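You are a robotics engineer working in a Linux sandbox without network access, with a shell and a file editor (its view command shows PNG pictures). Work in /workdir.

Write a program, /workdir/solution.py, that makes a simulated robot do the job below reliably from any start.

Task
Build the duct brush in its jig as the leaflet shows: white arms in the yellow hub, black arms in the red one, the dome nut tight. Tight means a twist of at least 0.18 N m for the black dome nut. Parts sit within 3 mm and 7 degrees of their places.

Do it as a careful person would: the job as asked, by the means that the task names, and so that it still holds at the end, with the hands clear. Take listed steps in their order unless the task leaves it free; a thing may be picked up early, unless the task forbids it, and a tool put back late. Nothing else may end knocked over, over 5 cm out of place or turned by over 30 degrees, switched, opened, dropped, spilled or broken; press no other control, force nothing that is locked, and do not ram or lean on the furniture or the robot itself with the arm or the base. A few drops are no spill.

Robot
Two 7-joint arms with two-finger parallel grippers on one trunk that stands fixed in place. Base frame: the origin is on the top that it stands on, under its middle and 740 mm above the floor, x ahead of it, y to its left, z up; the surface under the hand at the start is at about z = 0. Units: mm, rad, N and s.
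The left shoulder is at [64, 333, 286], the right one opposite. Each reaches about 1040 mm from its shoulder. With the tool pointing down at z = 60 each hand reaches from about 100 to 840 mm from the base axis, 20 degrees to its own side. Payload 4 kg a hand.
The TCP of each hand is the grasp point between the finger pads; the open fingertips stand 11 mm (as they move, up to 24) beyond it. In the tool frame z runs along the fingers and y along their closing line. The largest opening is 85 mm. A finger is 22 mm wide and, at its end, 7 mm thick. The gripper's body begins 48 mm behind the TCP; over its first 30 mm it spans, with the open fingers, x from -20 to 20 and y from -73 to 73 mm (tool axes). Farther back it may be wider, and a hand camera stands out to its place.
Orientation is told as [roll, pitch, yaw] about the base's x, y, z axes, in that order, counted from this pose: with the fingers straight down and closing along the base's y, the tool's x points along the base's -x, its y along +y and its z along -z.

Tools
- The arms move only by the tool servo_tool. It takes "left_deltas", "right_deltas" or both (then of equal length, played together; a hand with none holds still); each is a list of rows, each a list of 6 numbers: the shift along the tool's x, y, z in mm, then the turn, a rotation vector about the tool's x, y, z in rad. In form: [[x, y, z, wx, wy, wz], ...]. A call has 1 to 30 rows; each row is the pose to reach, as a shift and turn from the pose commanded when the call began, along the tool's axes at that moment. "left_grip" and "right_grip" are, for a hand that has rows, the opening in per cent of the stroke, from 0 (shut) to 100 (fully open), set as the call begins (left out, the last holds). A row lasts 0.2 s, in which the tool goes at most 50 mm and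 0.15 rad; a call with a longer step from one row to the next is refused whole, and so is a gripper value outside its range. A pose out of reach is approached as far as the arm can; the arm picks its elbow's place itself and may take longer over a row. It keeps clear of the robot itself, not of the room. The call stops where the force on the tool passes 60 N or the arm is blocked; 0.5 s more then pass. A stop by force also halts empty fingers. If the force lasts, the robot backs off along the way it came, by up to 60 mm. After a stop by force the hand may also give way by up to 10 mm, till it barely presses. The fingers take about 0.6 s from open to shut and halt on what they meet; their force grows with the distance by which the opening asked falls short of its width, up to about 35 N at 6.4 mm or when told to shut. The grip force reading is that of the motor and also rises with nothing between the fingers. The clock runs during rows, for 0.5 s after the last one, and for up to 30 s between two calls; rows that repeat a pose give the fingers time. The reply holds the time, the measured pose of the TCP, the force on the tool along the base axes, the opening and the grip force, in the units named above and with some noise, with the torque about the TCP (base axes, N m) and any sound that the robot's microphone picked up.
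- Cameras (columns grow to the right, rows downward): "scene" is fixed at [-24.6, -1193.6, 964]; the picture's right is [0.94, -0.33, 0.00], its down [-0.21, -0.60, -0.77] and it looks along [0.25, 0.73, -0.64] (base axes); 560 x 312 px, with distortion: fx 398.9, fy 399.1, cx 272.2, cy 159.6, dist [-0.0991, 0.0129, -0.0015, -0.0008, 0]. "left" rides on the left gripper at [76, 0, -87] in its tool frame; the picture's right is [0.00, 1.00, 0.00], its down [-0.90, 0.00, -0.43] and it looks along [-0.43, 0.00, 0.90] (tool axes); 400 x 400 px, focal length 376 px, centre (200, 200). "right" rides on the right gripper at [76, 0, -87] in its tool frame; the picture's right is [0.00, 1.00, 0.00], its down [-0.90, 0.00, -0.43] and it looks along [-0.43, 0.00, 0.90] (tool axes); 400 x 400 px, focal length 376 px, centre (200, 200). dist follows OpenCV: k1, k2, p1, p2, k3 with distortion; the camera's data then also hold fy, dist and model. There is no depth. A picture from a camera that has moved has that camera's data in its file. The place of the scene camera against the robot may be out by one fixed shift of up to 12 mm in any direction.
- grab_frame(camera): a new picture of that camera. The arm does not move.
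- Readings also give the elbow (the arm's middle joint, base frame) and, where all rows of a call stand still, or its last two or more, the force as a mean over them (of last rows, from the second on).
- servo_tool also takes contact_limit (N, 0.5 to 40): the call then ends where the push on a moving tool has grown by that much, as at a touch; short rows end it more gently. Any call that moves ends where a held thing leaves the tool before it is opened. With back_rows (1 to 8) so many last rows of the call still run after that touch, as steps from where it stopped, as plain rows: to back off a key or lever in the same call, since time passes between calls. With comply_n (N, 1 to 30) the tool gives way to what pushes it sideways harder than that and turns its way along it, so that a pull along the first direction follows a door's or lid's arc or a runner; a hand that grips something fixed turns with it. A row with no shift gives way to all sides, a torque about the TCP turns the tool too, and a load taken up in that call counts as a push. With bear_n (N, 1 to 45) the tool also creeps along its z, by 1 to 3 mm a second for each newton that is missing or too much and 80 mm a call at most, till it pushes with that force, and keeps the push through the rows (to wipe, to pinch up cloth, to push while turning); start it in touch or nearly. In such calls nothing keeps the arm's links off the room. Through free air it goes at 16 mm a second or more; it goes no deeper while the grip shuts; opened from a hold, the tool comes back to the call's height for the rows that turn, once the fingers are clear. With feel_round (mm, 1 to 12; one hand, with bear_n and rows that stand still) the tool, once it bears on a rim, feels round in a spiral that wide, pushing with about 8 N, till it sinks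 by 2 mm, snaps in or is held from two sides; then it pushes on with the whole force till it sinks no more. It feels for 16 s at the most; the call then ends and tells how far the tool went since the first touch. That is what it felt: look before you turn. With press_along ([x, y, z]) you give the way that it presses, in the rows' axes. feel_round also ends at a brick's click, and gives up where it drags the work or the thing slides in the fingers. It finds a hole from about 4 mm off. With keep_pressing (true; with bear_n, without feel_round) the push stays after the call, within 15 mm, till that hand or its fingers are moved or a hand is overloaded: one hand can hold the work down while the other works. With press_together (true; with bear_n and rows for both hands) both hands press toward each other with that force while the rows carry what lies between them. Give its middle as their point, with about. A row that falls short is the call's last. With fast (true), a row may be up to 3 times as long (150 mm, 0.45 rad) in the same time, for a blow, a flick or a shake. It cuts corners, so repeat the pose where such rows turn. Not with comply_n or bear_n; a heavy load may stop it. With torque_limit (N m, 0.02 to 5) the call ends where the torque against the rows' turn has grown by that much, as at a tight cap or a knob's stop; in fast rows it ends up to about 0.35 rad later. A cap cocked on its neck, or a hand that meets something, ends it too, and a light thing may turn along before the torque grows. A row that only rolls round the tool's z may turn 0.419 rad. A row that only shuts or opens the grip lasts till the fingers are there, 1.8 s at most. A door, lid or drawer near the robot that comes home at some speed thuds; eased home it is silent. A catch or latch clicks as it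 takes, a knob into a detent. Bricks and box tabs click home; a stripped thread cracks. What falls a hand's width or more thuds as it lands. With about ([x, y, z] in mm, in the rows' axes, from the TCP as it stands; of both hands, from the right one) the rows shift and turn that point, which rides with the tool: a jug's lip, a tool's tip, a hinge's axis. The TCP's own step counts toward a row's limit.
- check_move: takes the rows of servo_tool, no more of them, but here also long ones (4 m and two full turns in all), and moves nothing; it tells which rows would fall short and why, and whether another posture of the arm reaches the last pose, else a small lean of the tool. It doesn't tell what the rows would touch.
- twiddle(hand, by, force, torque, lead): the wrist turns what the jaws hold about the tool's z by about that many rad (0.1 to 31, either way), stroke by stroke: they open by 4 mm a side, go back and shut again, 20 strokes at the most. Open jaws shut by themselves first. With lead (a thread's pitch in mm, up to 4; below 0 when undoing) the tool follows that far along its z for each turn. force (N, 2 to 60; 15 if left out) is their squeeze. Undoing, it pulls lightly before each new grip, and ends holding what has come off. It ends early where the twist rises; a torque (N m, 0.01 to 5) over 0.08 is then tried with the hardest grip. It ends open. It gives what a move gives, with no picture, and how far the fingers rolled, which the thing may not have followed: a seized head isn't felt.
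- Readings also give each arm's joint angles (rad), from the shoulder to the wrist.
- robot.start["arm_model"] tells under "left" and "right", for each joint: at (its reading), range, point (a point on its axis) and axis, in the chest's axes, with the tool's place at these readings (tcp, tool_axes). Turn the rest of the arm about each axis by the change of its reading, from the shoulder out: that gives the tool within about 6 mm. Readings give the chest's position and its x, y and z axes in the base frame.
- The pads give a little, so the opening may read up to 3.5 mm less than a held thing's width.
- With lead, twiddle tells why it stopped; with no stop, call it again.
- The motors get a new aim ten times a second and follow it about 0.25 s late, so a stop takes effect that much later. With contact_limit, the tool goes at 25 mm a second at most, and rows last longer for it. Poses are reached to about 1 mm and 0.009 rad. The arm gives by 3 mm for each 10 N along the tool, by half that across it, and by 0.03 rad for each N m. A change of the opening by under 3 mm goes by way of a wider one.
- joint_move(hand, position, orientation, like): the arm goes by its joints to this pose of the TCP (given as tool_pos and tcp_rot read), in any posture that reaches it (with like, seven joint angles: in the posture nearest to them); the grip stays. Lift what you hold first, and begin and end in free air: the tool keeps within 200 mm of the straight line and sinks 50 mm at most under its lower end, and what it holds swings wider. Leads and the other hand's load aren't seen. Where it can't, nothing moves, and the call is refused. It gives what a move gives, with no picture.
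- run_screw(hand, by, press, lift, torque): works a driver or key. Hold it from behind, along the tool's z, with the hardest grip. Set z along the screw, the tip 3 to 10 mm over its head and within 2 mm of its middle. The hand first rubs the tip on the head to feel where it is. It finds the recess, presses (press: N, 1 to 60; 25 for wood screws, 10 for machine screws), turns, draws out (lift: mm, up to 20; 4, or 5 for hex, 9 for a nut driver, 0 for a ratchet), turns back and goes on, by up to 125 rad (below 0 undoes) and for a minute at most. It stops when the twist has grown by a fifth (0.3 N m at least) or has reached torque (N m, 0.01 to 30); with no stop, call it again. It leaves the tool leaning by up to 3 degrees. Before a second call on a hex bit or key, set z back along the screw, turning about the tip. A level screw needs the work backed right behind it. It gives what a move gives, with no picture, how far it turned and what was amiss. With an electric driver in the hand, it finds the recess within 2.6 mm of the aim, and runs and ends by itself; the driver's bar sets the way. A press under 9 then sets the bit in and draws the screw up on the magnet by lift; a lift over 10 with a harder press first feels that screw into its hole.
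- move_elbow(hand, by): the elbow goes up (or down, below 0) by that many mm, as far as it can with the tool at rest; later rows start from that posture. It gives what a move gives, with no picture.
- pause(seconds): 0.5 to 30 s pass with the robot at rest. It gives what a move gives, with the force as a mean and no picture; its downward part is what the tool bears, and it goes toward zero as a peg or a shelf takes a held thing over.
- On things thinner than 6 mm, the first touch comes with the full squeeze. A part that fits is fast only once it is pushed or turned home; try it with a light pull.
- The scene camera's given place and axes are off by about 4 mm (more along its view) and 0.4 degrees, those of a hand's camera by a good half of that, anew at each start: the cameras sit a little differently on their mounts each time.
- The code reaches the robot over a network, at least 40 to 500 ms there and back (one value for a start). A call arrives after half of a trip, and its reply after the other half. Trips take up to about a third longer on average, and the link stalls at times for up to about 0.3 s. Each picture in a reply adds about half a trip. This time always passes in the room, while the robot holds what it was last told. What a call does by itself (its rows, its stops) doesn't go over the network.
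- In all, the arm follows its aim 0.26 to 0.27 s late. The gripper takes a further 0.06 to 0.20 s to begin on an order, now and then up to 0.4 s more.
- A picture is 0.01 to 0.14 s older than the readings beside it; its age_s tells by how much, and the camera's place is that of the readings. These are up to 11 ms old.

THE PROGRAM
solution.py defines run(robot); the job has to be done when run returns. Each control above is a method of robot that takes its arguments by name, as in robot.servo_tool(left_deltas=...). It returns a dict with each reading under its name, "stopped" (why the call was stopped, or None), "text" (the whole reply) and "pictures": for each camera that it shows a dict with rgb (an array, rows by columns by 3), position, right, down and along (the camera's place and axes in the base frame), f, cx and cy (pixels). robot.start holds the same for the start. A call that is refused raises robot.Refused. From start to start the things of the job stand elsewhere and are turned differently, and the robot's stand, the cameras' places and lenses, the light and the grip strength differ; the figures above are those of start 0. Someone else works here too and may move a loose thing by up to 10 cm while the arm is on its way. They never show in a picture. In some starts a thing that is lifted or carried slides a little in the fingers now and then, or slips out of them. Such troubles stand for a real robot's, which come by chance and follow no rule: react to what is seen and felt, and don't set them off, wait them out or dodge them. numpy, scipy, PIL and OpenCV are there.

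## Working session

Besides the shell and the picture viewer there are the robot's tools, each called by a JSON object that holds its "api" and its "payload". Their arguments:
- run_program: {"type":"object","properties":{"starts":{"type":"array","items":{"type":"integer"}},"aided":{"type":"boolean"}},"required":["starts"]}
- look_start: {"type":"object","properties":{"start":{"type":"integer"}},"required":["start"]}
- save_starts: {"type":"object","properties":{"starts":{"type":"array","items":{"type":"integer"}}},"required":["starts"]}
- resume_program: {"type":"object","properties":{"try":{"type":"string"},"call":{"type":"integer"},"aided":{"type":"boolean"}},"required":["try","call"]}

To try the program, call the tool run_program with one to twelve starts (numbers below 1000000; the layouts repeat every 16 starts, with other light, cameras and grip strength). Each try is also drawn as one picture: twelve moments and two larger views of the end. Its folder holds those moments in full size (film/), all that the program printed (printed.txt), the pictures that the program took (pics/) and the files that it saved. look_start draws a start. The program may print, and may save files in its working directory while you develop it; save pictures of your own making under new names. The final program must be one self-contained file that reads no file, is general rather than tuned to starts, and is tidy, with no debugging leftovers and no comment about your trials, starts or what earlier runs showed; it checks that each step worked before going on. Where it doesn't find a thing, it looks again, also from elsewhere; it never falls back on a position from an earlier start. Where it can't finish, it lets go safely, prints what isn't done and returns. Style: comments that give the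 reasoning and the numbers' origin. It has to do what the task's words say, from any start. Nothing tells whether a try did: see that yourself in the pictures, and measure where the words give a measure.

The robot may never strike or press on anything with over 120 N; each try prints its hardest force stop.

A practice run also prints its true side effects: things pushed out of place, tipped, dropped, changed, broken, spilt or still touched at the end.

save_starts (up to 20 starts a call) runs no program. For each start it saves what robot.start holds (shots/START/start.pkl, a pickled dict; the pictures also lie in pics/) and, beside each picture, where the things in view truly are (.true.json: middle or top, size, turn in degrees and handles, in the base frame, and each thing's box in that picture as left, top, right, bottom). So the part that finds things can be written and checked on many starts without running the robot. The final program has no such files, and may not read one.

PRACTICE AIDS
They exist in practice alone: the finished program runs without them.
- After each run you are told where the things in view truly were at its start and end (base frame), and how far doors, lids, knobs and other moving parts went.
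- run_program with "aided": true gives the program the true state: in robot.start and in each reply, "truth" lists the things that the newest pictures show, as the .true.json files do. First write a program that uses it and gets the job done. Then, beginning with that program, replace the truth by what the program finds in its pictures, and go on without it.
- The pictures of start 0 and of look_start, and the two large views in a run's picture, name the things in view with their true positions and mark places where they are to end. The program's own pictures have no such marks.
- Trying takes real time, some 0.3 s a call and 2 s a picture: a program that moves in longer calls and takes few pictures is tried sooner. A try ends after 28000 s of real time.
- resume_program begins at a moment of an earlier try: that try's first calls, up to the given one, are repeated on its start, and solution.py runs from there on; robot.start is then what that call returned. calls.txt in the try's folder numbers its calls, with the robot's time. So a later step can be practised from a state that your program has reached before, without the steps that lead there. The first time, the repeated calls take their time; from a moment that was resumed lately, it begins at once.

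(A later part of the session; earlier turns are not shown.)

```bash
cd /workdir; cut -c1-250 runs/015_start2/log.txt | sed -n 1,150p
```

```text
[1 1]    servo l 1 [445.4 113.6 340.7] F [ 0.  -0.1 -0.1] w 85.3 J3 -0.39 el 302 {'left_grip': 100.0}   get_ready<prepare<build
[2 2]    servo r 2 [ 445.1 -310.   340.7] F [-0.2  1.6  0.1] w 85.2 J3 -1.62 el -527 {'right_grip': 100.0}   get_ready<prepare<build
[3 10]    joint r 0 [ 531.  -285.7  684.5] F [ 0.8 -0.7 -0.3] w 85.2 J3 0.00 el -340    swing<get_ready<prepare
[4 18]    joint l 0 [536.5 287.1 684.7] F [0.  0.  0.2] w 85.3 J3 -0.00 el 340    swing<get_ready<prepare
[4 18] STEP first_survey () cpu 1
[5 22]    servo l 19 [489.5 110.7 368.3] F [-0.1  1.2  0.2] w 85.3 J3 -0.35 el 314    travel<overview<first_survey
[6 22]    shot 1 left [489.5 110.7 368.3] age 0.032 overview<first_survey<prepare
[8 26]    servo l 13 [274.4 110.1 377. ] F [-0.2  0.4  0.5] w 85.3 J3 -0.46 el 359    travel<overview<first_survey
[9 26]    shot 2 left [274.4 110.1 377. ] age 0.048 overview<first_survey<prepare
[11 32]    servo l 20 [272.7 329.9 377.3] F [ 0.1  0.1 -1. ] w 85.3 J3 0.14 el 387    travel<overview<first_survey
[12 32]    shot 3 left [272.7 329.9 377.3] age 0.019 overview<first_survey<prepare
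[14 36]    servo l 13 [490.6 330.2 369. ] F [-0.2  0.5 -0.3] w 85.3 J3 0.27 el 342    travel<overview<first_survey
[15 36]    shot 4 left [490.6 330.2 369. ] age 0.028 overview<first_survey<prepare
[16 39]    servo l 9 [488.9 420.3 369.7] F [0.2 0.4 0.2] w 85.3 J3 0.43 el 338    travel<overview<first_survey
[17 39]    shot 5 left [488.9 420.3 369.7] age 0.046 overview<first_survey<prepare
[19 43]    servo l 13 [275.1 420.5 377. ] F [ 0.7 -0.3  0.3] w 85.3 J3 0.36 el 348    travel<overview<first_survey
[20 43]    shot 6 left [275.1 420.5 377. ] age 0.018 overview<first_survey<prepare
[22 48]    servo l 17 [538.2 286.5 683.6] F [-0.4  0.   0.2] w 85.3 J3 0.07 el 350    park<travel<overview
[23 52]    servo r 19 [ 488.8 -110.   369.2] F [-0.2  0.5 -0.3] w 85.2 J3 -0.35 el -314    travel<overview<first_survey
[24 52]    shot 7 right [ 488.8 -110.   369.2] age 0.044 overview<first_survey<prepare
[26 56]    servo r 11 [ 274.7 -109.8  378.2] F [0.4 0.3 0. ] w 85.2 J3 -0.46 el -361    travel<overview<first_survey
[27 56]    shot 8 right [ 274.7 -109.8  378.2] age 0.034 overview<first_survey<prepare
[29 60]    servo r 14 [ 275.2 -329.7  375.8] F [-0.4 -0.6  0.1] w 85.2 J3 0.16 el -391    travel<overview<first_survey
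[30 60]    shot 9 right [ 275.2 -329.7  375.8] age 0.042 overview<first_survey<prepare
[32 64]    servo r 13 [ 489.3 -330.1  368.8] F [-0.1 -1.   0.7] w 85.2 J3 0.30 el -341    travel<overview<first_survey
[33 64]    shot 10 right [ 489.3 -330.1  368.8] age 0.035 overview<first_survey<prepare
[34 67]    servo r 10 [ 488.1 -459.9  369.3] F [ 0.  -1.5 -0.7] w 85.2 J3 0.53 el -336    travel<overview<first_survey
[35 67]    shot 11 right [ 488.1 -459.9  369.3] age 0.022 overview<first_survey<prepare
[37 71]    servo r 13 [ 275.1 -459.8  376.8] F [ 0.4 -0.6 -1.2] w 85.2 J3 0.47 el -343    travel<overview<first_survey
[38 71]    shot 12 right [ 275.1 -459.8  376.8] age 0.027 overview<first_survey<prepare
[40 74]    servo r 9 [ 274.9 -592.3  377.7] F [-0.2 -0.6 -0.5] w 85.2 J3 1.03 el -344    travel<overview<first_survey
[41 74]    shot 13 right [ 274.9 -592.3  377.7] age 0.041 overview<first_survey<prepare
[43 78]    servo r 11 [ 489.  -592.3  368.2] F [-0.1  0.3 -0.2] w 85.2 J3 1.04 el -333    travel<overview<first_survey
[44 78]    shot 14 right [ 489.  -592.3  368.2] age 0.035 overview<first_survey<prepare
[45 81]    servo r 8 [ 488.7 -725.   368. ] F [ 0.1  0.7 -0.8] w 85.2 J3 0.96 el -425    travel<overview<first_survey
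[46 81]    shot 15 right [ 488.7 -725.   368. ] age 0.025 overview<first_survey<prepare
[48 85]    servo r 11 [ 275.6 -723.7  376.9] F [ 1.2  0.3 -0.8] w 85.2 J3 1.09 el -412    travel<overview<first_survey
[49 85]    shot 16 right [ 275.6 -723.7  376.9] age 0.015 overview<first_survey<prepare
[49 85]   walls [ 744. -900.  552.]
[49 85]   search all ['red[ 244. -418.]1.00', 'disc[ 438. -460.]0.99', 'jig[ 266. -120.]0.99', 'white[ 444. -150.]0.99', 'yellow[242.  38.]0.97', 'white[431.  69.]0.96', 'white[569. 160.]0.96', 'white[262. 152.]0.95', 'nut[164. 164.]0.92', 'white[290
[51 105]    servo r 30 [ 319.5 -172.6  261.7] F [-0.5  0.7 -0.2] w 85.2 J3 1.86 el -28    calibrate<first_survey<prepare
[52 108]    servo r 7 [ 266.3 -135.3  251.7] F [1.  0.4 0. ] w 85.2 J3 1.85 el -52    calibrate<first_survey<prepare
[53 108]    shot 17 right [ 266.3 -135.3  251.7] age 0.033 calibrate<first_survey<prepare
[55 111]    servo r 11 [ 265.8 -130.3  114.5] F [0.3 1.  0.1] w 85.2 J3 1.55 el -41    calibrate<first_survey<prepare
[56 111]    shot 18 right [ 265.8 -130.3  114.5] age 0.023 calibrate<first_survey<prepare
[58 115]    servo r 14 [ 275.2 -125.   114.4] F [0.9 0.1 0.8] w 85.2 J3 1.29 el -98    calibrate<first_survey<prepare
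[59 115]    shot 19 right [ 275.2 -125.   114.4] age 0.041 calibrate<first_survey<prepare
[61 120]    servo r 14 [ 275.4 -114.1  114.7] F [0.7 0.7 0. ] w 85.2 J3 0.98 el -146    calibrate<first_survey<prepare
[62 120]    shot 20 right [ 275.4 -114.1  114.7] age 0.015 calibrate<first_survey<prepare
[64 124]    servo r 18 [ 261.1 -111.   114.2] F [-0.3  0.   0.2] w 85.2 J3 0.55 el -205    calibrate<first_survey<prepare
[65 124]    shot 21 right [ 261.1 -111.   114.2] age 0.031 calibrate<first_survey<prepare
[67 129]    servo r 14 [ 255.7 -120.1  113.9] F [ 0.4 -0.5  0.5] w 85.2 J3 0.26 el -230    calibrate<first_survey<prepare
[68 129]    shot 22 right [ 255.7 -120.1  113.9] age 0.026 calibrate<first_survey<prepare
[70 132]    servo r 11 [ 250.6 -120.5  251.4] F [-0.1  0.6 -0.6] w 85.2 J3 0.24 el -286    calibrate<first_survey<prepare
[71 132]    shot 23 right [ 250.6 -120.5  251.4] age 0.016 calibrate<first_survey<prepare
[71 132]   search {'jig': 1} ['jig[ 264. -120.]1.00']
[71 132]   fit calibrate<first_survey<prepare jig [ 261.7 -118.6   19.3] yaw -0.0 lean 0.0 sup 0.79 moved [-1.8  0.9 -1.7]  | TRUE [261.0, -118.0, 21.0] yaw 98.0 tilt 0 d [ 0.7 -0.6 -1.7]
[71 132]   fit calibrate<first_survey<prepare jig [ 261.7 -118.6   18.6] yaw -0.0 lean 0.0 sup 0.82 moved [-0.  -0.  -0.7]  | TRUE [261.0, -118.0, 21.0] yaw 98.0 tilt 0 d [ 0.7 -0.6 -2.4]
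[71 132]   measure jig [ 261.7 -118.6   18.6] yaw -24.9 lean 0.0 sup 0.85 moved [0. 0. 0.]  | TRUE [261.0, -118.0, 21.0] yaw 98.0 tilt 0 d [ 0.7 -0.6 -2.4]
[72 135]    joint r 0 [ 250.6 -120.4  251.3] F [0.4 0.5 0.4] w 85.2 J3 0.01 el -295    swing<straighten<calibrate
[72 135]   mount right [-1.6  0.3  0.2] [-2.3 -0.  -0.3] cast [ 4.9 -0.5]
[74 142]    servo r 30 [ 495.2 -179.   481.4] F [ 0.2 -0.7  0.1] w 85.2 J3 0.17 el -352    park<calibrate<first_survey
[75 147]    servo r 19 [ 531.2 -285.6  684.8] F [-0.2  0.2 -0.5] w 85.2 J3 0.11 el -358    park<calibrate<first_survey
[77 153]    servo l 25 [ 268.2 -104.2  248.6] F [-0.3  0.7  0.5] w 85.3 J3 -0.16 el 120    calibrate<first_survey<prepare
[78 153]    shot 24 left [ 268.2 -104.2  248.6] age 0.022 calibrate<first_survey<prepare
[80 156]    servo l 10 [ 267.3 -109.3  112.9] F [ 0.   0.2 -0.6] w 85.3 J3 -0.19 el 123    calibrate<first_survey<prepare
[81 156]    shot 25 left [ 267.3 -109.3  112.9] age 0.036 calibrate<first_survey<prepare
[83 160]    servo l 14 [ 272.  -118.6  112.4] F [ 1.  -0.3 -0.2] w 85.3 J3 -0.48 el 132    calibrate<first_survey<prepare
[84 160]    shot 26 left [ 272.  -118.6  112.4] age 0.044 calibrate<first_survey<prepare
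[86 164]    servo l 14 [ 266.3 -127.7  112.2] F [-0.4 -0.2 -0.3] w 85.3 J3 -0.74 el 140    calibrate<first_survey<prepare
[87 164]    shot 27 left [ 266.3 -127.7  112.2] age 0.015 calibrate<first_survey<prepare
[89 170]    servo l 18 [ 252.3 -123.9  112.1] F [ 0.  -0.4  0.8] w 85.3 J3 -1.10 el 156    calibrate<first_survey<prepare
[90 170]    shot 28 left [ 252.3 -123.9  112.1] age 0.038 calibrate<first_survey<prepare
[92 174]    servo l 14 [ 253.4 -113.3  111.9] F [-0.2  0.1  0. ] w 85.3 J3 -1.29 el 166    calibrate<first_survey<prepare
[93 174]    shot 29 left [ 253.4 -113.3  111.9] age 0.039 calibrate<first_survey<prepare
[95 177]    servo l 11 [ 248.2 -111.1  249.7] F [-0.3 -0.2  1. ] w 85.3 J3 -1.42 el 158    calibrate<first_survey<prepare
[96 177]    shot 30 left [ 248.2 -111.1  249.7] age 0.039 calibrate<first_survey<prepare
[96 177]   search {'jig': 1} ['jig[ 261. -118.]1.00']
[96 177]   fit calibrate<first_survey<prepare jig [ 259.8 -117.6   19. ] yaw 0.0 lean 0.0 sup 0.78 moved [-0.9  0.5 -2. ]  | TRUE [261.0, -118.0, 21.0] yaw 98.0 tilt 0 d [-1.2  0.4 -2. ]
[96 177]   fit calibrate<first_survey<prepare jig [ 259.8 -117.6   18.5] yaw 0.0 lean 0.0 sup 0.81 moved [ 0.  -0.  -0.5]  | TRUE [261.0, -118.0, 21.0] yaw 98.0 tilt 0 d [-1.2  0.4 -2.5]
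[96 177]   measure jig [ 259.9 -117.6   18.5] yaw -20.5 lean 0.0 sup 0.86 moved [0. 0. 0.]  | TRUE [261.0, -118.0, 21.0] yaw 98.0 tilt 0 d [-1.1  0.4 -2.5]
[97 182]    joint l 0 [ 248.3 -110.6  249.2] F [0.2 0.1 0.8] w 85.3 J3 -0.05 el 122    swing<straighten<calibrate
[97 182]   mount left [-0.4 -0.5  2.8] [-4.3 -0.5 -2. ] cast [-1.1  3.2]
[97 182]   walls [ 738. -900.  552.]
[97 182]   search all ['red[ 240. -416.]1.00', 'disc[ 434. -460.]0.99', 'white[ 442. -150.]0.98', 'yellow[240.  40.]0.97', 'white[427.  69.]0.97', 'white[260. 154.]0.96', 'white[565. 162.]0.96', 'white[286. 282.]0.95', 'white[398. 189.]0.95', 'nut[16
[97 182] STEP free_the_jig () cpu 30
[97 182] STEP clear_corners () cpu 30
[99 198]    servo l 22 [ 430.2 -129.1  101.8] F [ 0.2 -0.1  0.4] w 85.3 J3 0.47 el 81    look<locate<clear_corners
[100 199]    servo l 3 [ 430.2 -129.1  101.8] F [-1.  -0.1 -0.1] w 85.3 J3 0.47 el 78    look<locate<clear_corners
[101 199]    shot 31 left [ 430.2 -129.1  101.8] age 0.015 look<locate<clear_corners
[102 205]    servo l 20 [ 427.9 -172.3  100.2] F [-0.1  0.4 -1.1] w 85.3 J3 0.48 el -13    look<locate<clear_corners
[103 205]    shot 32 left [ 427.9 -172.3  100.2] age 0.044 look<locate<clear_corners
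[103 205]   search {'white': 1} ['white[ 440. -148.]0.96']
[103 205]   measure white [ 440.8 -149.5   13.2] yaw 104.9 lean 0.0 sup 0.76 moved [ 1.  -1.4 -1.6]  | TRUE [569.0, 160.0, 15.0] yaw -49.0 tilt 0 d [-128.2 -309.5   -1.8]
[103 205] SET ASIDE white [ 440.8 -149.5   13.2] yaw 104.9 lean 0.0 sup 0.00
[104 213]    servo l 27 [536.6 285.3 684.7] F [ 0.6  0.  -0.5] w 85.3 J3 0.57 el 434    park<reach_for<pick
[105 216]    joint l 0 [536.6 286.  684.1] F [-0.3  0.  -0.4] w 85.3 J3 0.02 el 343    swing<straighten<park
[106 224]    servo r 30 [ 441.3 -152.5   77. ] F [ 0.1 -0.1 -0.1] w 30.4 J3 -0.10 el -146 {'right_grip': 35.3}   reach_for<pick<take
[107 224]    shot 33 right [ 441.3 -152.5   77. ] age 0.027 reach_for<pick<take
[107 224]   fit reach_for<pick<take white [ 442.5 -149.9   13.2] yaw 105.0 lean 0.0 sup 0.82 moved [ 1.7 -0.4  0. ]  | TRUE [569.0, 160.0, 15.0] yaw -49.0 tilt 0 d [-126.5 -309.9   -1.8]
[107 224]  close_on right white cost 0.6 slack 0.67 tilt 32
[108 227]    servo r 10 [ 449.2 -174.8   39.9] F [0.2 0.3 0. ] w 30.4 J3 -0.07 el -141 {'contact_limit': 5}   close_on<reach_for<pick
[109 228]    servo r 1 [ 449.2 -175.    39.7] F [ 0.8 -0.5  0.7] w 12.0 J3 -0.07 el -141 {'right_grip': 0.0}   grip<close_on<reach_for
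[110 230]    servo r 4 [ 449.7 -175.6   64.7] F [-0.5 -0.4 -0.2] w 12.0 J3 -0.09 el -152    pick<take<set_aside
[111 233]    servo r 13 [ 452.8 -382.4   75.8] F [-0.2 -0.1 -0.5] w 12.0 J3 0.26 el -232    travel<put_down<set_aside
[112 236]    servo r 9 [ 453.9 -381.7   48.6] F [-0.8  0.6  1. ] w 12.0 J3 0.32 el -207 {'contact_limit': 4} STOP stopped in row 9 (right hand): the force on the tool changed by as much as was asked; the commanded pose now lies on the row's line, as 
[113 237]    servo r 1 [ 452.8 -382.6   48.8] F [ 0.6  1.2 -0.6] w 28.0 J3 0.33 el -207 {'right_grip': 32.9}   grip<let_go<put_down
[114 239]    servo r 5 [ 441.  -362.3   86.2] F [-0.6  0.8  0.5] w 28.0 J3 0.21 el -228    let_go<put_down<set_aside
[115 243]    servo r 13 [ 372.  -228.1  100.6] F [ 0.3 -0.1 -0.3] w 85.0 J3 -0.10 el -253 {'right_grip': 100.0}   look<locate<clear_corners
[116 243]    shot 34 right [ 372.  -228.1  100.6] age 0.018 look<locate<clear_corners
[117 247]    servo r 15 [ 376.  -253.1  104. ] F [ 0.5  0.8 -0.6] w 85.0 J3 0.03 el -295    look<locate<clear_corners
[118 247]    shot 35 right [ 376.  -253.1  104. ] age 0.03 look<locate<clear_corners
[118 247]   search {'black': 1} ['black[ 371. -258.]0.80']
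[118 247]   measure black [ 370.3 -255.6   21.2] yaw -83.0 lean 0.0 sup 0.60 moved [-0.2  2.2 -2.5]  | TRUE [476.0, -285.0, 24.0] yaw -90.0 tilt 0 d [-105.7   29.4   -2.8]
[118 247] SET ASIDE black [ 370.3 -255.6   21.2] yaw -83.0 lean 0.0 sup 0.00
[119 254]    servo r 24 [ 532.1 -286.4  683.9] F [0.8 0.3 0.5] w 85.0 J3 0.11 el -356    park<reach_for<pick
[120 261]    servo l 27 [ 364.8 -215.3   89.9] F [ 0.2 -0.9  0.6] w 30.2 J3 -0.30 el 53 {'left_grip': 35.3}   reach_for<pick<take
[121 261]    shot 36 left [ 364.8 -215.3   89.9] age 0.019 reach_for<pick<take
[121 261]   fit reach_for<pick<take black [ 369.4 -254.5   21.2] yaw -82.6 lean 0.0 sup 0.63 moved [-1.   1.2  0. ]  | TRUE [476.0, -285.0, 24.0] yaw -90.0 tilt 0 d [-106.6   30.5   -2.8]
[121 261]  close_on left black cost 0.0 slack 0.78 tilt 0
[122 264]    servo l 9 [ 365.5 -214.6   43.8] F [ 0.3 -0.8  0.9] w 30.2 J3 -0.28 el 43 {'contact_limit': 5}   close_on<reach_for<pick
[123 265]    servo l 1 [ 365.5 -214.5   44.6] F [-0.3  0.4  1.1] w 11.8 J3 -0.28 el 46 {'left_grip': 0.0}   grip<close_on<reach_for
[124 267]    servo l 4 [ 365.5 -215.4   70.2] F [0.  0.1 0.6] w 11.8 J3 -0.29 el 50    pick<take<set_aside
[125 273]    servo l 25 [620.9 213.9  60.8] F [ 0.8 -0.4  0.2] w 11.8 J3 -0.21 el 306    travel<put_down<set_aside
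[126 276]    servo l 9 [619.6 214.4  35.3] F [-1.   0.2  0.7] w 11.8 J3 -0.20 el 307 {'contact_limit': 4} STOP stopped in row 9 (left hand): the force on the tool changed by as much as was asked; the commanded pose now lies on the row's line, as far 
[127 277]    servo l 1 [619.6 214.4  35.2] F [ 0.1 -0.5  0.3] w 28.2 J3 -0.20 el 307 {'left_grip': 32.9}   grip<let_go<put_down
[128 279]    servo l 5 [619.6 214.9  81.3] F [ 0.2 -0.1  0.1] w 28.2 J3 -0.22 el 307    let_go<put_down<set_aside
[128 279] STEP add ('arbor',) cpu 35
[129 280]    servo l 2 [619.  214.5 155.7] F [ 0.4  0.2 -0.3] w 28.2 J3 -0.23 el 310    look<locate<fetch
[130 283]    servo l 7 [591.5 296.9 137.6] F [-0.6  0.4 -0.3] w 85.2 J3 -0.14 el 305 {'left_grip': 100.0}   look<locate<fetch
[131 283]    shot 37 left [591.5 296.9 137.6] age 0.024 look<locate<fetch
[132 286]    servo l 13 [563.5 296.7 137.4] F [ 0.1 -0.8 -0.8] w 85.2 J3 -0.36 el 339    look<locate<fetch
[133 286]    shot 38 left [563.5 296.7 137.4] age 0.047 look<locate<fetch
[133 286]   search {'arbor': 1} ['arbor[578. 322.]0.92']
[133 286]   measure arbor [577.6 320.9  55.7] yaw 8.0 lean 0.0 sup 0.77 moved [-0.9 -1.1 -1.8]  | TRUE [579.0, 320.0, 58.0] yaw -56.0 tilt 0 d [-1.4  0.9 -2.3]
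[134 294]    servo l 29 [577.1 321.  151.9] F [-0.1 -0.2  0.2] w 30.4 J3 -0.08 el 346 {'left_grip': 35.3}   reach_for<pick<take
[135 294]    shot 39 left [577.1 321.  151.9] age 0.047 reach_for<pick<take
[135 294]   fit reach_for<pick<take arbor [578.4 320.2  55.7] yaw 8.0 lean 0.0 sup 0.88 moved [ 0.8 -0.7 -0. ]  | TRUE [579.0, 320.0, 58.0] yaw -56.0 tilt 0 d [-0.6  0.2 -2.3]
[135 294]  close_on left arbor cost 0.0 slack 0.60 tilt 0
[136 298]    servo l 14 [578.  320.5  82.1] F [ 0.5 -0.1 -0.3] w 30.4 J3 -0.07 el 344 {'contact_limit': 5}   close_on<reach_for<pick
[137 300]    servo l 1 [578.9 320.1  82.6] F [-0.1 -0.3  1.5] w 11.9 J3 -0.07 el 342 {'left_grip': 0.0}   grip<close_on<reach_for
[138 301]    servo l 4 [578.1 320.5 107.7] F [-0.5 -0.4 -1.5] w 11.9 J3 -0.07 el 343    pick<take<fetch
[140 307]    servo l 26 [237.8 -89.8 163.6] F [-0.2  0.3 -2. ] w 11.9 J3 -0.28 el 161    travel<line_up<add
[141 307]    shot 40 left [237.8 -89.8 163.6] age 0.036 line_up<add<build
[141 307]   fit check_hold<line_up<add arbor [237.1 -89.5 136.8] yaw -20.5 lean 0.8 sup 0.91 moved [-0.3 -0.1  0.1]  | TRUE [238.0, -90.0, 139.0] yaw -82.0 tilt 0 d [-0.9  0.5 -2.2]
[141 307]   fit follow<line_up<add jig [ 260.  -117.1   18.5] yaw -20.5 lean 0.0 sup 0.85 moved [0.2 0.5 0. ]  | TRUE [261.0, -118.0, 21.0] yaw 98.0 tilt 0 d [-1.   0.9 -2.5]
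[142 310]    servo l 5 [ 260.9 -118.3  128. ] F [ 0.  -0.3 -2.2] w 11.9 J3 -0.26 el 129    line_up<add<build
[143 311]    servo l 8 [ 260.8 -117.7  121.9] F [-0.2  0.3 -1.9] w 11.9 J3 -0.26 el 125 {'contact_limit': 6} STOP stopped in row 4 (left hand): the force on the tool changed by as much as was asked; the commanded pose now lies on the row's line, as f
[144 330]    servo l 3 [ 259.9 -116.7  101.8] F [ 5.4 -5.7  7.7] w 11.9 J3 -0.24 el 120 {'bear_n': 8, 'feel_round': 4}   press<seat<add
[145 331]    servo l 1 [ 260.  -116.7  101.8] F [ 5.2 -6.8  4.2] w 11.9 J3 -0.24 el 120    seat<add<build
```

```bash
cd /workdir && cat > lg.sh <<'E'
#!/bin/sh
# lg.sh run from to : compact log
awk -v a=${2:-0} -v b=${3:-99999} '{n=substr($1,2)+0} n>=a && n<=b' runs/$1/log.txt | grep -v -E 'servo.*(travel<|look<|park<|calibrate<|overlook<)|  shot ' | sed -E 's/STOP stopped in row ([0-9]+) \([a-z]+ hand\): the force on the tool changed.*(asked|halted)[^<]* ([a-z_]+<)/TOUCH \3/; s/J3 [-0-9.]+ el [-0-9]+//; s/<(add|build|prepare|fetch|take)//g; s/ +/ /g' | cut -c1-${W:-210}
E
chmod +x lg.sh; ./lg.sh 015_start2 145
```

```text
[145 331] servo l 1 [ 260. -116.7 101.8] F [ 5.2 -6.8 4.2] w 11.9 seat
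[146 332] servo l 2 [ 260.1 -116.8 101.8] F [-0.2 -0.3 -0.6] w 11.9 {'contact_limit': 6} TOUCH seat
[146 332] seated [-0.4 0.3 -0. ] turn -0.8
[147 333] servo l 1 [ 260.1 -116.8 101.7] F [-0.1 -0.3 -0.7] w 21.3 {'left_grip': 24.7} grip<let_go
[148 335] servo l 4 [ 259.2 -115.6 132.2] F [ 0. 0.2 -0.7] w 21.3 let_go
[155 344] fit follow<inspect jig [ 260. -117.6 18.5] yaw -20.5 lean 0.0 sup 0.55 moved [-0. -0.5 -0. ] | TRUE [261.0, -118.0, 21.0] yaw 98.0 tilt 0 d [-1. 0.4 -2.5]
[155 344] fit inspect arbor [ 260. -117.6 74.2] yaw -18.3 lean 0.4 sup 0.70 moved [-0. -0. -0.9] | TRUE [261.0, -118.0, 77.0] yaw -82.0 tilt 0 d [-1. 0.4 -2.8]
[155 344] STEP add ('yellow',) cpu 37
[159 355] joint l 0 [537.2 287.8 684. ] F [-0.1 -0.3 -0.4] w 85.2 swing<straighten<park
[165 366] search {'yellow': 1} ['yellow[234. 44.]1.00']
[165 366] measure yellow [236.9 38.1 12.5] yaw -26.3 lean 0.2 sup 0.95 moved [ 2.4 -5.4 -1.5] | TRUE [236.0, 38.0, 14.0] yaw 94.0 tilt 0 d [ 0.9 0.1 -1.5]
[167 372] servo r 23 [236.8 37.3 86. ] F [0.3 0.1 1. ] w 42.5 {'right_grip': 49.4} reach_for<pick
[168 372] fit reach_for<pick yellow [237.3 38.6 12.5] yaw -26.4 lean 0.2 sup 0.96 moved [0.4 0.4 0. ] | TRUE [236.0, 38.0, 14.0] yaw 94.0 tilt 0 d [ 1.3 0.6 -1.5]
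[168 372] close_on right yellow cost 0.0 slack 0.28 tilt 0
[169 375] servo r 9 [237.1 38.4 41.6] F [-0.2 -0.2 -0.3] w 42.5 {'contact_limit': 5} close_on<reach_for<pick
[170 376] servo r 1 [237.5 38.7 41.8] F [-0.1 -0.1 -0.3] w 24.1 {'right_grip': 0.0} grip<close_on<reach_for
[171 378] servo r 4 [238.2 38.2 66.8] F [ 0. -0.6 -1.1] w 24.1 pick
[174 382] fit check_hold<line_up yellow [ 248.7 -147.1 163. ] yaw -21.3 lean 0.2 sup 0.94 moved [1.2 0.1 0.1] | TRUE [247.0, -147.0, 164.0] yaw 99.0 tilt 0 d [ 1.7 -0.1 -1. ]
[174 382] fit follow<line_up jig [ 261.7 -118.8 18.5] yaw -20.5 lean 0.0 sup 0.74 moved [ 1.7 -1.2 0. ] | TRUE [261.0, -118.0, 21.0] yaw 98.0 tilt 0 d [ 0.7 -0.8 -2.5]
[175 384] servo r 4 [ 260.4 -119.1 180.9] F [ 0.2 0.3 -1.2] w 24.1 line_up
[176 390] servo r 25 [ 260.8 -118.1 88.8] F [0.9 0.3 0.9] w 24.1 {'contact_limit': 6} TOUCH seat
[176 390] seated [0.1 0.5 1.1] turn -0.0
[177 391] servo r 1 [ 260.4 -118.9 88.6] F [ 0.2 -0.5 -0.2] w 32.6 {'right_grip': 38.8} grip<let_go
[178 393] servo r 4 [ 260.8 -118.2 118.5] F [-1.1 0.2 -0.6] w 32.6 let_go
[185 402] fit inspect yellow [ 261.5 -118.6 59.5] yaw -21.5 lean 0.2 sup 0.96 moved [-0.2 0.2 1. ] | TRUE [261.0, -118.0, 61.0] yaw 98.0 tilt 0 d [ 0.5 -0.6 -1.5]
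[185 402] fit follow<inspect yellow [ 261.6 -118.9 58.5] yaw -21.5 lean 0.0 sup 0.93 moved [-0.2 -0.1 0. ] | TRUE [261.0, -118.0, 61.0] yaw 98.0 tilt 0 d [ 0.6 -0.9 -2.5]
[186 404] joint r 0 [ 245.2 -109.7 185.5] F [0.8 0.6 0. ] w 85.2 swing<straighten<inspect
[186 404] STEP add ('white',) cpu 38
[191 414] search {'white': 1} ['white[429. 68.]0.96']
[191 414] measure white [429.2 68.8 13.4] yaw 22.0 lean 0.0 sup 0.85 moved [-0.1 0.6 -1.4] | TRUE [569.0, 160.0, 15.0] yaw -49.0 tilt 0 d [-139.8 -91.2 -1.6]
[192 420] servo r 15 [392.2 54.5 82.8] F [-1.1 0.1 -0.2] w 30.3 {'right_grip': 35.3} reach_for<pick
[193 420] fit reach_for<pick white [429.7 68.9 13.4] yaw 21.9 lean 0.0 sup 0.79 moved [0.5 0.2 0. ] | TRUE [569.0, 160.0, 15.0] yaw -49.0 tilt 0 d [-139.3 -91.1 -1.6]
[193 420] close_on right white cost 0.0 slack 0.49 tilt 0
[194 423] servo r 10 [393.6 53.4 37.8] F [-0.1 -0.5 0.3] w 30.3 {'contact_limit': 5} close_on<reach_for<pick
[195 424] servo r 1 [393.6 53.4 38.1] F [ 0.7 -0.3 1.1] w 12.4 {'right_grip': 0.0} grip<close_on<reach_for
[196 426] servo r 4 [393.5 54.1 62.1] F [ 0.4 -0.3 -1. ] w 12.4 pick
[199 432] fit check_hold<line_up white [ 262.4 -118.7 168.6] yaw 158.3 lean 6.2 sup 0.79 moved [ 1.3 -0.8 3.2] | TRUE [569.0, 160.0, 15.0] yaw -49.0 tilt 0 d [-306.6 -278.7 153.6]
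[199 432] fit follow<line_up yellow [ 261.6 -118.8 58.5] yaw -21.5 lean 0.0 sup 0.92 moved [-0. 0.1 0. ] | TRUE [261.0, -118.0, 61.0] yaw 98.0 tilt 0 d [ 0.6 -0.8 -2.5]
[200 435] servo r 10 [ 224.6 -103.4 105.5] F [ 0.9 -0.1 -0.4] w 12.4 line_up
[201 437] servo r 6 [ 224.7 -102.7 100. ] F [-0.8 -0.2 0.4] w 12.4 {'contact_limit': 6} TOUCH seat
[202 440] servo r 3 [ 223.8 -102.8 88.7] F [-0.5 -0.4 0.7] w 12.4 {'bear_n': 8, 'feel_round': 4} STOP stopped in row 3 (right hand): it sank and bears again, or is held from two sides; the commanded pose is now
[203 440] servo r 1 [ 223.8 -102.9 89.1] F [ 0. 0.2 -1.7] w 12.4 seat
[204 442] servo r 2 [ 223.9 -102.5 88.8] F [ 0.3 -0.2 2.5] w 12.4 {'contact_limit': 6} TOUCH seat
[204 442] seated [-0.8 1.7 0.2] turn -0.1
[205 443] servo r 1 [ 223.9 -102.5 88.7] F [1. 0.5 0.1] w 20.8 {'right_grip': 24.7} grip<let_go
[206 444] servo r 3 [ 220.2 -102.2 118.3] F [ 0.8 0.4 -0.4] w 20.8 let_go
[213 453] fit follow<inspect yellow [ 262. -118.4 58.5] yaw -21.9 lean 0.0 sup 0.91 moved [0.4 0.4 0. ] | TRUE [261.0, -118.0, 61.0] yaw 98.0 tilt 0 d [ 1. -0.4 -2.5]
[213 453] fit inspect white [192.5 -90. 64. ] yaw 157.8 lean 0.9 sup 0.89 moved [0.1 0.5 0.7] | TRUE [569.0, 160.0, 15.0] yaw -49.0 tilt 0 d [-376.5 -250. 49. ]
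[213 453] STEP add ('white',) cpu 40
[219 462] search {'white': 1} ['white[259. 150.]0.91']
[219 462] measure white [263.8 151.8 22.7] yaw 45.3 lean 0.0 sup 0.84 moved [4.6 1.6 7.9] | TRUE [569.0, 160.0, 15.0] yaw -49.0 tilt 0 d [-305.2 -8.2 7.7]
[221 469] servo r 21 [236.5 123.6 92.5] F [ 0.5 -0.2 0. ] w 30.3 {'right_grip': 35.3} reach_for<pick
[222 469] fit reach_for<pick white [263.4 152.2 22.7] yaw 45.5 lean 0.0 sup 0.81 moved [-0.4 0.4 0. ] | TRUE [569.0, 160.0, 15.0] yaw -49.0 tilt 0 d [-305.6 -7.8 7.7]
[222 469] close_on right white cost 0.0 slack 0.46 tilt 0
[223 472] servo r 10 [235.8 124.3 46. ] F [-0.1 0. -0.8] w 30.2 {'contact_limit': 5} close_on<reach_for<pick
[224 473] servo r 1 [235.8 124.4 46.3] F [0.4 0.1 0.8] w 11.6 {'right_grip': 0.0} grip<close_on<reach_for
[225 475] servo r 4 [235.6 123.9 71. ] F [0.1 0. 0.1] w 11.6 pick
[228 480] fit check_hold<line_up white [ 263.7 -118.1 166.9] yaw 97.7 lean 4.1 sup 0.74 moved [ 0.6 -0.4 2.3] | TRUE [569.0, 160.0, 15.0] yaw -49.0 tilt 0 d [-305.3 -278.1 151.9]
[228 480] fit follow<line_up yellow [ 261.9 -118.2 58.5] yaw -21.9 lean 0.0 sup 0.92 moved [-0.1 0.2 0. ] | TRUE [261.0, -118.0, 61.0] yaw 98.0 tilt 0 d [ 0.9 -0.2 -2.5]
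[229 483] servo r 10 [256.4 -80.6 104.9] F [ 0.3 -0.1 -0.7] w 11.6 line_up
[230 484] servo r 6 [256.4 -80.2 99.4] F [-0.2 0. 1.3] w 11.6 {'contact_limit': 6} TOUCH seat
[231 490] servo r 3 [254. -79.5 87.6] F [ 0.1 -0.5 1.9] w 11.6 {'bear_n': 8, 'feel_round': 4} STOP stopped in row 3 (right hand): it sank and bears again, or is held from two sides; the commanded pose is now th
[232 491] servo r 1 [254.2 -79.5 88.7] F [ 0.7 0. -0.7] w 11.6 seat
[233 492] servo r 2 [254.5 -79.5 88.1] F [-0.8 -0.7 1.3] w 11.6 {'contact_limit': 6} TOUCH seat
[233 492] seated [-1.7 1.2 0.7] turn 0.5
[234 493] servo r 1 [254.4 -79.5 88. ] F [-0.4 0.2 0.1] w 20.8 {'right_grip': 24.7} grip<let_go
[235 495] servo r 4 [253.5 -77.5 118.3] F [0.5 0. 0.3] w 20.8 let_go
[242 504] fit follow<inspect yellow [ 261.4 -118.4 58.5] yaw -20.3 lean 0.0 sup 0.91 moved [-0.4 -0.2 0. ] | TRUE [261.0, -118.0, 61.0] yaw 100.0 tilt 0 d [ 0.4 -0.4 -2.5]
[242 504] fit inspect white [249.5 -44.1 64.7] yaw 98.8 lean 1.1 sup 0.89 moved [0.7 0.4 1.4] | TRUE [569.0, 160.0, 15.0] yaw -49.0 tilt 0 d [-319.5 -204.1 49.7]
[242 504] Traceback (most recent call last):
```

```bash
cd /workdir && ./lg.sh 015_start3 40 | grep -v -E 'pick$|let_go|search' | head -120
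```

```text
[43 80] walls [ 740. -900. 446.]
[59 126] fit calibrate<first_survey jig [ 355.8 -158.9 18.5] yaw -0.0 lean 0.0 sup 0.80 moved [-0.7 0.6 -2.5] | TRUE [356.0, -160.0, 21.0] yaw -90.0 tilt 0 d [-0.2 1.1 -2.5]
[59 126] fit calibrate<first_survey jig [ 355.8 -158.9 17.2] yaw -0.0 lean 0.0 sup 0.84 moved [-0. 0. -1.3] | TRUE [356.0, -160.0, 21.0] yaw -90.0 tilt 0 d [-0.2 1.1 -3.8]
[59 126] measure jig [ 355.8 -158.9 17.2] yaw -30.3 lean 0.0 sup 0.87 moved [ 0. 0. -0.] | TRUE [356.0, -160.0, 21.0] yaw -90.0 tilt 0 d [-0.2 1.1 -3.8]
[60 129] joint r 0 [ 343.1 -152.7 251.4] F [ 0.4 -0.3 0.4] w 85.1 swing<straighten<calibrate
[60 129] mount right [ 2.3 -2.4 2.1] [-2.3 -0.4 -2.1] cast [ 0.2 -1.4]
[76 170] fit calibrate<first_survey jig [ 356.4 -160.9 17.8] yaw -0.0 lean 0.0 sup 0.79 moved [ 0.1 -2.5 -3.2] | TRUE [356.0, -160.0, 21.0] yaw -90.0 tilt 0 d [ 0.4 -0.9 -3.2]
[76 170] fit calibrate<first_survey jig [ 356.4 -160.9 16.3] yaw -0.0 lean 0.0 sup 0.82 moved [ 0. 0. -1.5] | TRUE [356.0, -160.0, 21.0] yaw -90.0 tilt 0 d [ 0.4 -0.9 -4.7]
[76 170] measure jig [ 356.4 -160.9 16.3] yaw -29.9 lean 0.0 sup 0.86 moved [ 0. -0. -0.] | TRUE [356.0, -160.0, 21.0] yaw -90.0 tilt 0 d [ 0.4 -0.9 -4.7]
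[77 175] joint l 0 [ 342. -151.4 247.6] F [ 0.1 0.7 -0.4] w 85.3 swing<straighten<calibrate
[77 175] mount left [-1. -3.8 2.4] [-3.1 -3.3 -0.3] cast [-2.7 2.9]
[77 175] walls [ 740. -900. 448.]
[77 175] STEP free_the_jig () cpu 23
[77 175] STEP clear_corners () cpu 23
[83 200] measure white [494.8 46.6 18.4] yaw 179.2 lean 9.1 sup 0.84 moved [-0.2 1.1 3.7] | TRUE [519.0, 131.0, 24.0] yaw 22.0 tilt 0 d [-24.2 -84.4 -5.6]
[83 200] SET ASIDE white [494.8 46.6 18.4] yaw 179.2 lean 9.1 sup 0.00
[86 213] fit reach_for<pick white [493.7 46.8 18.4] yaw 178.4 lean 9.1 sup 0.77 moved [-1.1 0.2 0. ] | TRUE [519.0, 131.0, 24.0] yaw 22.0 tilt 0 d [-25.3 -84.2 -5.6]
[86 213] close_on left white cost 1.0 slack 0.61 tilt 12
[88 218] servo l 1 [476.2 49.4 41.4] F [0. 0.3 0.1] w 24.1 {'left_grip': 0.0} grip<close_on<reach_for
[89 220] servo l 4 [476.2 49.1 66.9] F [-0.6 1. -0.9] w 24.1 pick<set_aside
[91 225] servo l 9 [559.8 62. 31.3] F [-0.7 0.4 -0.4] w 24.1 {'contact_limit': 4} TOUCH put_down<set_aside<clear_corners
[98 243] measure black [ 455.6 -111. 11.2] yaw 78.0 lean 0.0 sup 0.61 moved [-1.8 1.9 -3.6] | TRUE [454.0, -109.0, 15.0] yaw 80.0 tilt 0 d [ 1.6 -2. -3.8]
[98 243] SET ASIDE black [ 455.6 -111. 11.2] yaw 78.0 lean 0.0 sup 0.00
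[100 249] fit reach_for<pick black [ 455.7 -110.6 11.2] yaw 77.9 lean 0.0 sup 0.61 moved [0.1 0.4 0. ] | TRUE [454.0, -109.0, 15.0] yaw 80.0 tilt 0 d [ 1.7 -1.6 -3.8]
[100 249] close_on left black cost 0.3 slack 0.44 tilt 17
[102 254] servo l 1 [ 446.5 -155.9 37.3] F [-0.6 0.2 0.2] w 12.0 {'left_grip': 0.0} grip<close_on<reach_for
[103 256] servo l 4 [ 446.2 -155.6 62.5] F [0.1 0.1 0.6] w 12.0 pick<set_aside
[105 262] servo l 9 [380.2 93.8 46.3] F [-0.7 0.7 0.2] w 12.0 {'contact_limit': 4} TOUCH put_down<set_aside<clear_corners
[107 265] STEP add ('arbor',) cpu 28
[112 274] measure arbor [460.4 237.3 63.1] yaw 8.0 lean 0.0 sup 0.75 moved [ 4.4 -2.7 5.6] | TRUE [460.0, 238.0, 67.0] yaw 71.0 tilt 0 d [ 0.4 -0.7 -3.9]
[114 279] fit reach_for<pick arbor [461.6 236.4 63.1] yaw 8.0 lean 0.0 sup 0.82 moved [ 1.2 -0.9 -0. ] | TRUE [460.0, 238.0, 67.0] yaw 71.0 tilt 0 d [ 1.6 -1.6 -3.9]
[114 279] close_on left arbor cost 0.0 slack 0.42 tilt 0
[116 284] servo l 1 [462.3 235.9 89.8] F [0.7 0.1 0.3] w 12.2 {'left_grip': 0.0} grip<close_on<reach_for
[119 290] fit check_hold<line_up arbor [ 337.7 -129.7 139.1] yaw -29.7 lean 1.8 sup 0.59 moved [ 0.9 -0.8 1. ] | TRUE [336.0, -127.0, 142.0] yaw 30.0 tilt 0 d [ 1.7 -2.7 -2.9]
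[119 290] fit follow<line_up jig [ 356.3 -160.9 16.3] yaw -29.9 lean 0.0 sup 0.87 moved [-0.1 0. -0. ] | TRUE [356.0, -160.0, 21.0] yaw -90.0 tilt 0 d [ 0.3 -0.9 -4.7]
[120 293] servo l 5 [ 355.9 -160.1 124.7] F [0.6 1.2 0.2] w 12.2 line_up
[121 295] servo l 8 [ 356.1 -160.9 99.8] F [ 0.9 -2. -1.2] w 12.2 {'contact_limit': 6} TOUCH seat
[121 295] seated [ 0.8 -0.6 1.3] turn 0.2
[128 306] fit follow<inspect jig [ 356.4 -160.7 16.3] yaw -29.9 lean 0.0 sup 0.63 moved [0.1 0.1 0. ] | TRUE [356.0, -160.0, 21.0] yaw -90.0 tilt 0 d [ 0.4 -0.7 -4.7]
[128 306] fit inspect arbor [ 356.6 -161. 71.9] yaw -26.1 lean 0.3 sup 0.72 moved [ 0.2 -0.3 -0.9] | TRUE [356.0, -160.0, 77.0] yaw 30.0 tilt 0 d [ 0.6 -1. -5.1]
[129 310] joint l 0 [ 372.9 -151.2 137.1] F [0. 0.2 0.2] w 85.2 swing<straighten<inspect
[129 310] STEP add ('yellow',) cpu 31
[137 329] measure yellow [219.2 156.4 19.3] yaw -0.8 lean 9.6 sup 0.95 moved [ 0.7 -2.6 -3.7] | TRUE [219.0, 155.0, 22.0] yaw 179.0 tilt 10 d [ 0.2 1.4 -2.7]
[140 334] fit reach_for<pick yellow [219.8 156.9 19.4] yaw -0.9 lean 9.6 sup 0.95 moved [0.6 0.5 0.1] | TRUE [219.0, 155.0, 22.0] yaw 179.0 tilt 10 d [ 0.8 1.9 -2.6]
[140 334] close_on right yellow cost 0.0 slack 0.46 tilt 10
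[142 339] servo r 1 [215.4 157.1 48. ] F [-0.3 -0.5 1.1] w 24.1 {'right_grip': 0.0} grip<close_on<reach_for
[146 346] fit check_hold<line_up yellow [ 340.2 -187.8 163.8] yaw -29.6 lean 0.3 sup 0.94 moved [-0.1 0.5 0.2] | TRUE [340.0, -190.0, 167.0] yaw 150.0 tilt 0 d [ 0.2 2.2 -3.2]
[146 346] fit follow<line_up jig [ 355.5 -158.4 16.3] yaw -29.9 lean 0.0 sup 0.76 moved [-0.9 2.3 0. ] | TRUE [356.0, -160.0, 21.0] yaw -90.0 tilt 0 d [-0.5 1.6 -4.7]
[147 348] servo r 4 [ 355.2 -159.2 177.7] F [-0.1 0.4 -1.6] w 24.1 line_up
[148 354] servo r 25 [ 356.5 -158.4 86.9] F [0.4 0.7 0. ] w 24.1 {'contact_limit': 6} TOUCH seat
[148 354] seated [0.9 0.2 1.9] turn 0.2
[155 365] fit inspect yellow [ 355.4 -158.7 58.1] yaw -29.6 lean 0.3 sup 0.93 moved [-0.1 -0.3 1.8] | TRUE [356.0, -160.0, 61.0] yaw 150.0 tilt 0 d [-0.6 1.3 -2.9]
[155 365] fit follow<inspect yellow [ 355.5 -159.4 56.3] yaw -29.6 lean 0.0 sup 0.76 moved [ 0. -1. 0.] | TRUE [356.0, -160.0, 61.0] yaw 150.0 tilt 0 d [-0.5 0.6 -4.7]
[156 368] joint r 0 [ 338.8 -149.1 184.2] F [-1. -0.2 -0.5] w 85.4 swing<straighten<inspect
[156 368] STEP add ('white',) cpu 32
[164 389] measure white [ 205.1 -134.9 11.4] yaw 111.3 lean 0.0 sup 0.80 moved [-0.3 1.3 -3.3] | TRUE [519.0, 131.0, 24.0] yaw 22.0 tilt 0 d [-313.9 -265.9 -12.6]
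[167 396] fit reach_for<pick white [ 205.3 -135.3 11.4] yaw 111.5 lean 0.0 sup 0.80 moved [ 0.3 -0.4 0. ] | TRUE [519.0, 131.0, 24.0] yaw 22.0 tilt 0 d [-313.7 -266.3 -12.6]
[167 396] close_on left white cost 0.0 slack 0.52 tilt 0
[169 400] servo l 1 [ 220.2 -171.4 36.1] F [-0.5 -0.3 0.1] w 12.0 {'left_grip': 0.0} grip<close_on<reach_for
[173 408] fit check_hold<line_up white [ 421.9 -120.1 165.3] yaw 30.7 lean 0.4 sup 0.90 moved [-0.7 -0.4 -0.1] | TRUE [519.0, 131.0, 24.0] yaw 22.0 tilt 0 d [ -97.1 -251.1 141.3]
[173 408] fit follow<line_up yellow [ 356.3 -161. 56.3] yaw -29.9 lean 0.0 sup 0.92 moved [ 0.8 -1.5 0. ] | TRUE [356.0, -160.0, 61.0] yaw 150.0 tilt 0 d [ 0.3 -1. -4.7]
[174 410] servo l 7 [ 387.6 -143.3 102.5] F [ 1.1 -0.3 -0.6] w 12.0 line_up
[175 412] servo l 6 [ 388.2 -143.4 98.8] F [-0.6 -0.3 1. ] w 12.0 {'contact_limit': 6} TOUCH seat
[176 416] servo l 3 [ 386.6 -141.9 86.7] F [-1.5 0. -0.1] w 12.0 {'bear_n': 8, 'feel_round': 4} STOP stopped in row 3 (left hand): it sank and bears again, or is held from two sides; the commanded pose is now t
[177 417] servo l 1 [ 386.5 -142.3 87.7] F [-0.6 0.3 -0.1] w 12.0 seat
[178 418] servo l 2 [ 387. -142.3 86.8] F [-1.4 0. 0.7] w 12.0 {'contact_limit': 6} TOUCH seat
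[178 418] seated [-1.2 0.2 0.9] turn -0.1
[185 430] fit follow<inspect yellow [ 356.8 -160.6 56.3] yaw -31.0 lean 0.0 sup 0.84 moved [0.4 0.4 0. ] | TRUE [356.0, -160.0, 61.0] yaw 149.0 tilt 0 d [ 0.8 -0.6 -4.7]
[185 430] fit inspect white [ 422.7 -124.3 63.1] yaw 28.5 lean 2.1 sup 0.76 moved [ 0.4 -0.1 2. ] | TRUE [519.0, 131.0, 24.0] yaw 22.0 tilt 0 d [ -96.3 -255.3 39.1]
[186 432] joint l 0 [ 365.6 -177.3 183.9] F [-0.5 1.2 -0.7] w 85.2 swing<straighten<inspect
[186 432] STEP add ('white',) cpu 33
[188 440] joint l 0 [539.4 287.5 684.1] F [ 0.2 0.2 -0.3] w 85.2 swing<straighten<park
[192 451] measure white [300.1 53.3 21.5] yaw -151.4 lean 0.0 sup 0.62 moved [ 2.1 0.3 -2.2] | TRUE [519.0, 131.0, 24.0] yaw 22.0 tilt 0 d [-218.9 -77.7 -2.5]
[194 457] fit reach_for<pick white [300.1 54.5 21.5] yaw -152.1 lean 0.0 sup 0.79 moved [0.1 1.2 0. ] | TRUE [519.0, 131.0, 24.0] yaw 22.0 tilt 0 d [-218.9 -76.5 -2.5]
[194 457] close_on right white cost 0.0 slack 0.46 tilt 0
[196 461] servo r 1 [334.5 72.6 45. ] F [ 0.5 0.5 -0.8] w 12.1 {'right_grip': 0.0} grip<close_on<reach_for
[199 467] fit check_hold<line_up white [ 289.5 -120.1 164.5] yaw 148.8 lean 0.0 sup 0.57 moved [-0.7 0.4 0. ] | TRUE [519.0, 131.0, 24.0] yaw 22.0 tilt 0 d [-229.5 -251.1 140.5]
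[199 467] fit follow<line_up yellow [ 355.7 -158.3 56.3] yaw -30.6 lean 0.0 sup 0.85 moved [-1.1 2.3 0. ] | TRUE [356.0, -160.0, 61.0] yaw 149.0 tilt 0 d [-0.3 1.7 -4.7]
[200 470] servo r 7 [ 325.4 -140.2 100.4] F [-0.2 0.3 -0.9] w 12.1 line_up
[201 471] servo r 6 [ 326.2 -139.1 98.9] F [-0.1 0.3 1.4] w 12.1 {'contact_limit': 6} TOUCH seat
[202 490] servo r 3 [ 325. -143.2 86.8] F [0.6 0.3 7.3] w 12.1 {'bear_n': 8, 'feel_round': 4} press<seat
[203 491] servo r 1 [ 324.9 -143.3 86.9] F [ 1.2 -1.2 5.4] w 12.1 seat
[204 492] servo r 3 [ 324.7 -143.3 87.1] F [-0.5 -0.9 1.7] w 12.1 {'contact_limit': 6} TOUCH seat
[205 510] servo r 3 [ 324.4 -143.7 86.9] F [-0.7 1.5 7.9] w 12.1 {'bear_n': 8, 'feel_round': 5} press<seat
[206 510] servo r 1 [ 324.4 -143.8 86.9] F [0.1 3. 5.6] w 12.1 seat
[207 512] servo r 3 [ 324.2 -143.9 87.1] F [1.6 1.2 0. ] w 12.1 {'contact_limit': 6} TOUCH seat
[208 529] servo r 3 [ 323.5 -145.3 87. ] F [0.3 0.2 7. ] w 12.1 {'bear_n': 8, 'feel_round': 6} press<seat
[209 530] servo r 1 [ 323.5 -145.2 87. ] F [1.7 0. 6.3] w 12.1 seat
[210 532] servo r 3 [ 323.7 -145.1 87.1] F [2.1 0.9 0.3] w 12.1 {'contact_limit': 6} TOUCH seat
[211 549] servo r 3 [ 323.5 -144. 86.7] F [ 0.8 1.4 11.8] w 12.1 {'bear_n': 8, 'feel_round': 7} press<seat
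[212 550] servo r 1 [ 323.6 -144.1 86.8] F [2.5 0.3 7.5] w 12.1 seat
[213 551] servo r 3 [ 323.7 -144.2 86.9] F [3.4 0.5 0.3] w 12.1 {'contact_limit': 6} TOUCH seat
[214 568] servo r 3 [ 324. -141.1 86.8] F [ 4.8 -4.4 8.3] w 12.1 {'bear_n': 8, 'feel_round': 8} press<seat
[215 569] servo r 1 [ 324.1 -141.2 86.9] F [ 5.5 -4.2 2.6] w 12.1 seat
[216 571] servo r 3 [ 324.3 -141.7 86.9] F [ 0.7 -0.7 1.9] w 12.1 {'contact_limit': 6} TOUCH seat
[217 577] servo r 3 [ 325.6 -142. 87.4] F [-0.8 0.3 0.6] w 12.1 {'bear_n': 8, 'feel_round': 9} STOP stopped in row 3 (right hand): it sank and bears again, or is held from two sides; the commanded pose is now t
[218 578] servo r 1 [ 325.6 -142.3 88.3] F [ 0.4 0.3 -0.3] w 12.1 seat
[218 578] TROUBLE the white arm sticks 2 mm above its place seat
[220 584] servo r 9 [354.8 59.7 45. ] F [ 0. -1. 0.1] w 12.1 {'contact_limit': 4} TOUCH put_down<recover
[226 594] measure white [319.8 79.8 21.2] yaw 150.8 lean 0.0 sup 0.66 moved [ 1.2 -3.3 -2.5] | TRUE [519.0, 131.0, 24.0] yaw 22.0 tilt 0 d [-199.2 -51.2 -2.8]
[228 600] fit reach_for<pick white [320.5 80.1 21.2] yaw 150.5 lean 0.0 sup 0.78 moved [0.7 0.3 0. ] | TRUE [519.0, 131.0, 24.0] yaw 22.0 tilt 0 d [-198.5 -50.9 -2.8]
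[228 600] close_on right white cost 0.0 slack 0.46 tilt 0
[230 604] servo r 1 [354.5 61. 45.6] F [-0.2 0.4 -0.4] w 11.8 {'right_grip': 0.0} grip<close_on<reach_for
[233 610] fit check_hold<line_up white [ 289.3 -119.1 165.7] yaw 149.4 lean 0.2 sup 0.54 moved [ 0.1 -0.1 -0. ] | TRUE [519.0, 131.0, 24.0] yaw 22.0 tilt 0 d [-229.7 -250.1 141.7]
[233 610] fit follow<line_up yellow [ 355.8 -158.7 56.3] yaw -31.2 lean 0.0 sup 0.85 moved [ 0.1 -0.5 0. ] | TRUE [356.0, -160.0, 61.0] yaw 149.0 tilt 0 d [-0.2 1.3 -4.7]
[234 612] servo r 7 [ 324.9 -140. 102.3] F [ 0.2 0.1 -0.1] w 11.8 line_up
[235 614] servo r 6 [ 324.6 -139.7 99.3] F [0.7 0.7 0.5] w 11.8 {'contact_limit': 6} TOUCH seat
[236 621] servo r 3 [ 325.4 -141.6 87.1] F [-1.3 0.8 1.1] w 11.8 {'bear_n': 8, 'feel_round': 4} STOP stopped in row 3 (right hand): it sank and bears again, or is held from two sides; the commanded pose is now 
[237 622] servo r 1 [ 326.3 -140.9 88.5] F [-0.7 0. 0. ] w 11.8 seat
[238 623] servo r 3 [ 326.1 -140.9 87.3] F [-1.5 0.3 -0.7] w 11.8 {'contact_limit': 6} TOUCH seat
[238 623] seated [ 1.2 -0.9 1.8] turn -0.9
[245 636] fit follow<inspect yellow [ 356.4 -158.3 56.3] yaw -32.2 lean 0.0 sup 0.80 moved [0.6 0.5 0. ] | TRUE [356.0, -160.0, 61.0] yaw 148.0 tilt 0 d [ 0.4 1.7 -4.7]
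[245 636] fit inspect white [ 292.6 -119.1 62.7] yaw 147.6 lean 1.2 sup 0.81 moved [-0.3 -0.9 1.6] | TRUE [519.0, 131.0, 24.0] yaw 22.0 tilt 0 d [-226.4 -250.1 38.7]
[246 638] joint r 0 [ 346.4 -175.3 183.8] F [-0.1 0.4 0. ] w 85.0 swing<straighten<inspect
[246 638] Traceback (most recent call last):
```

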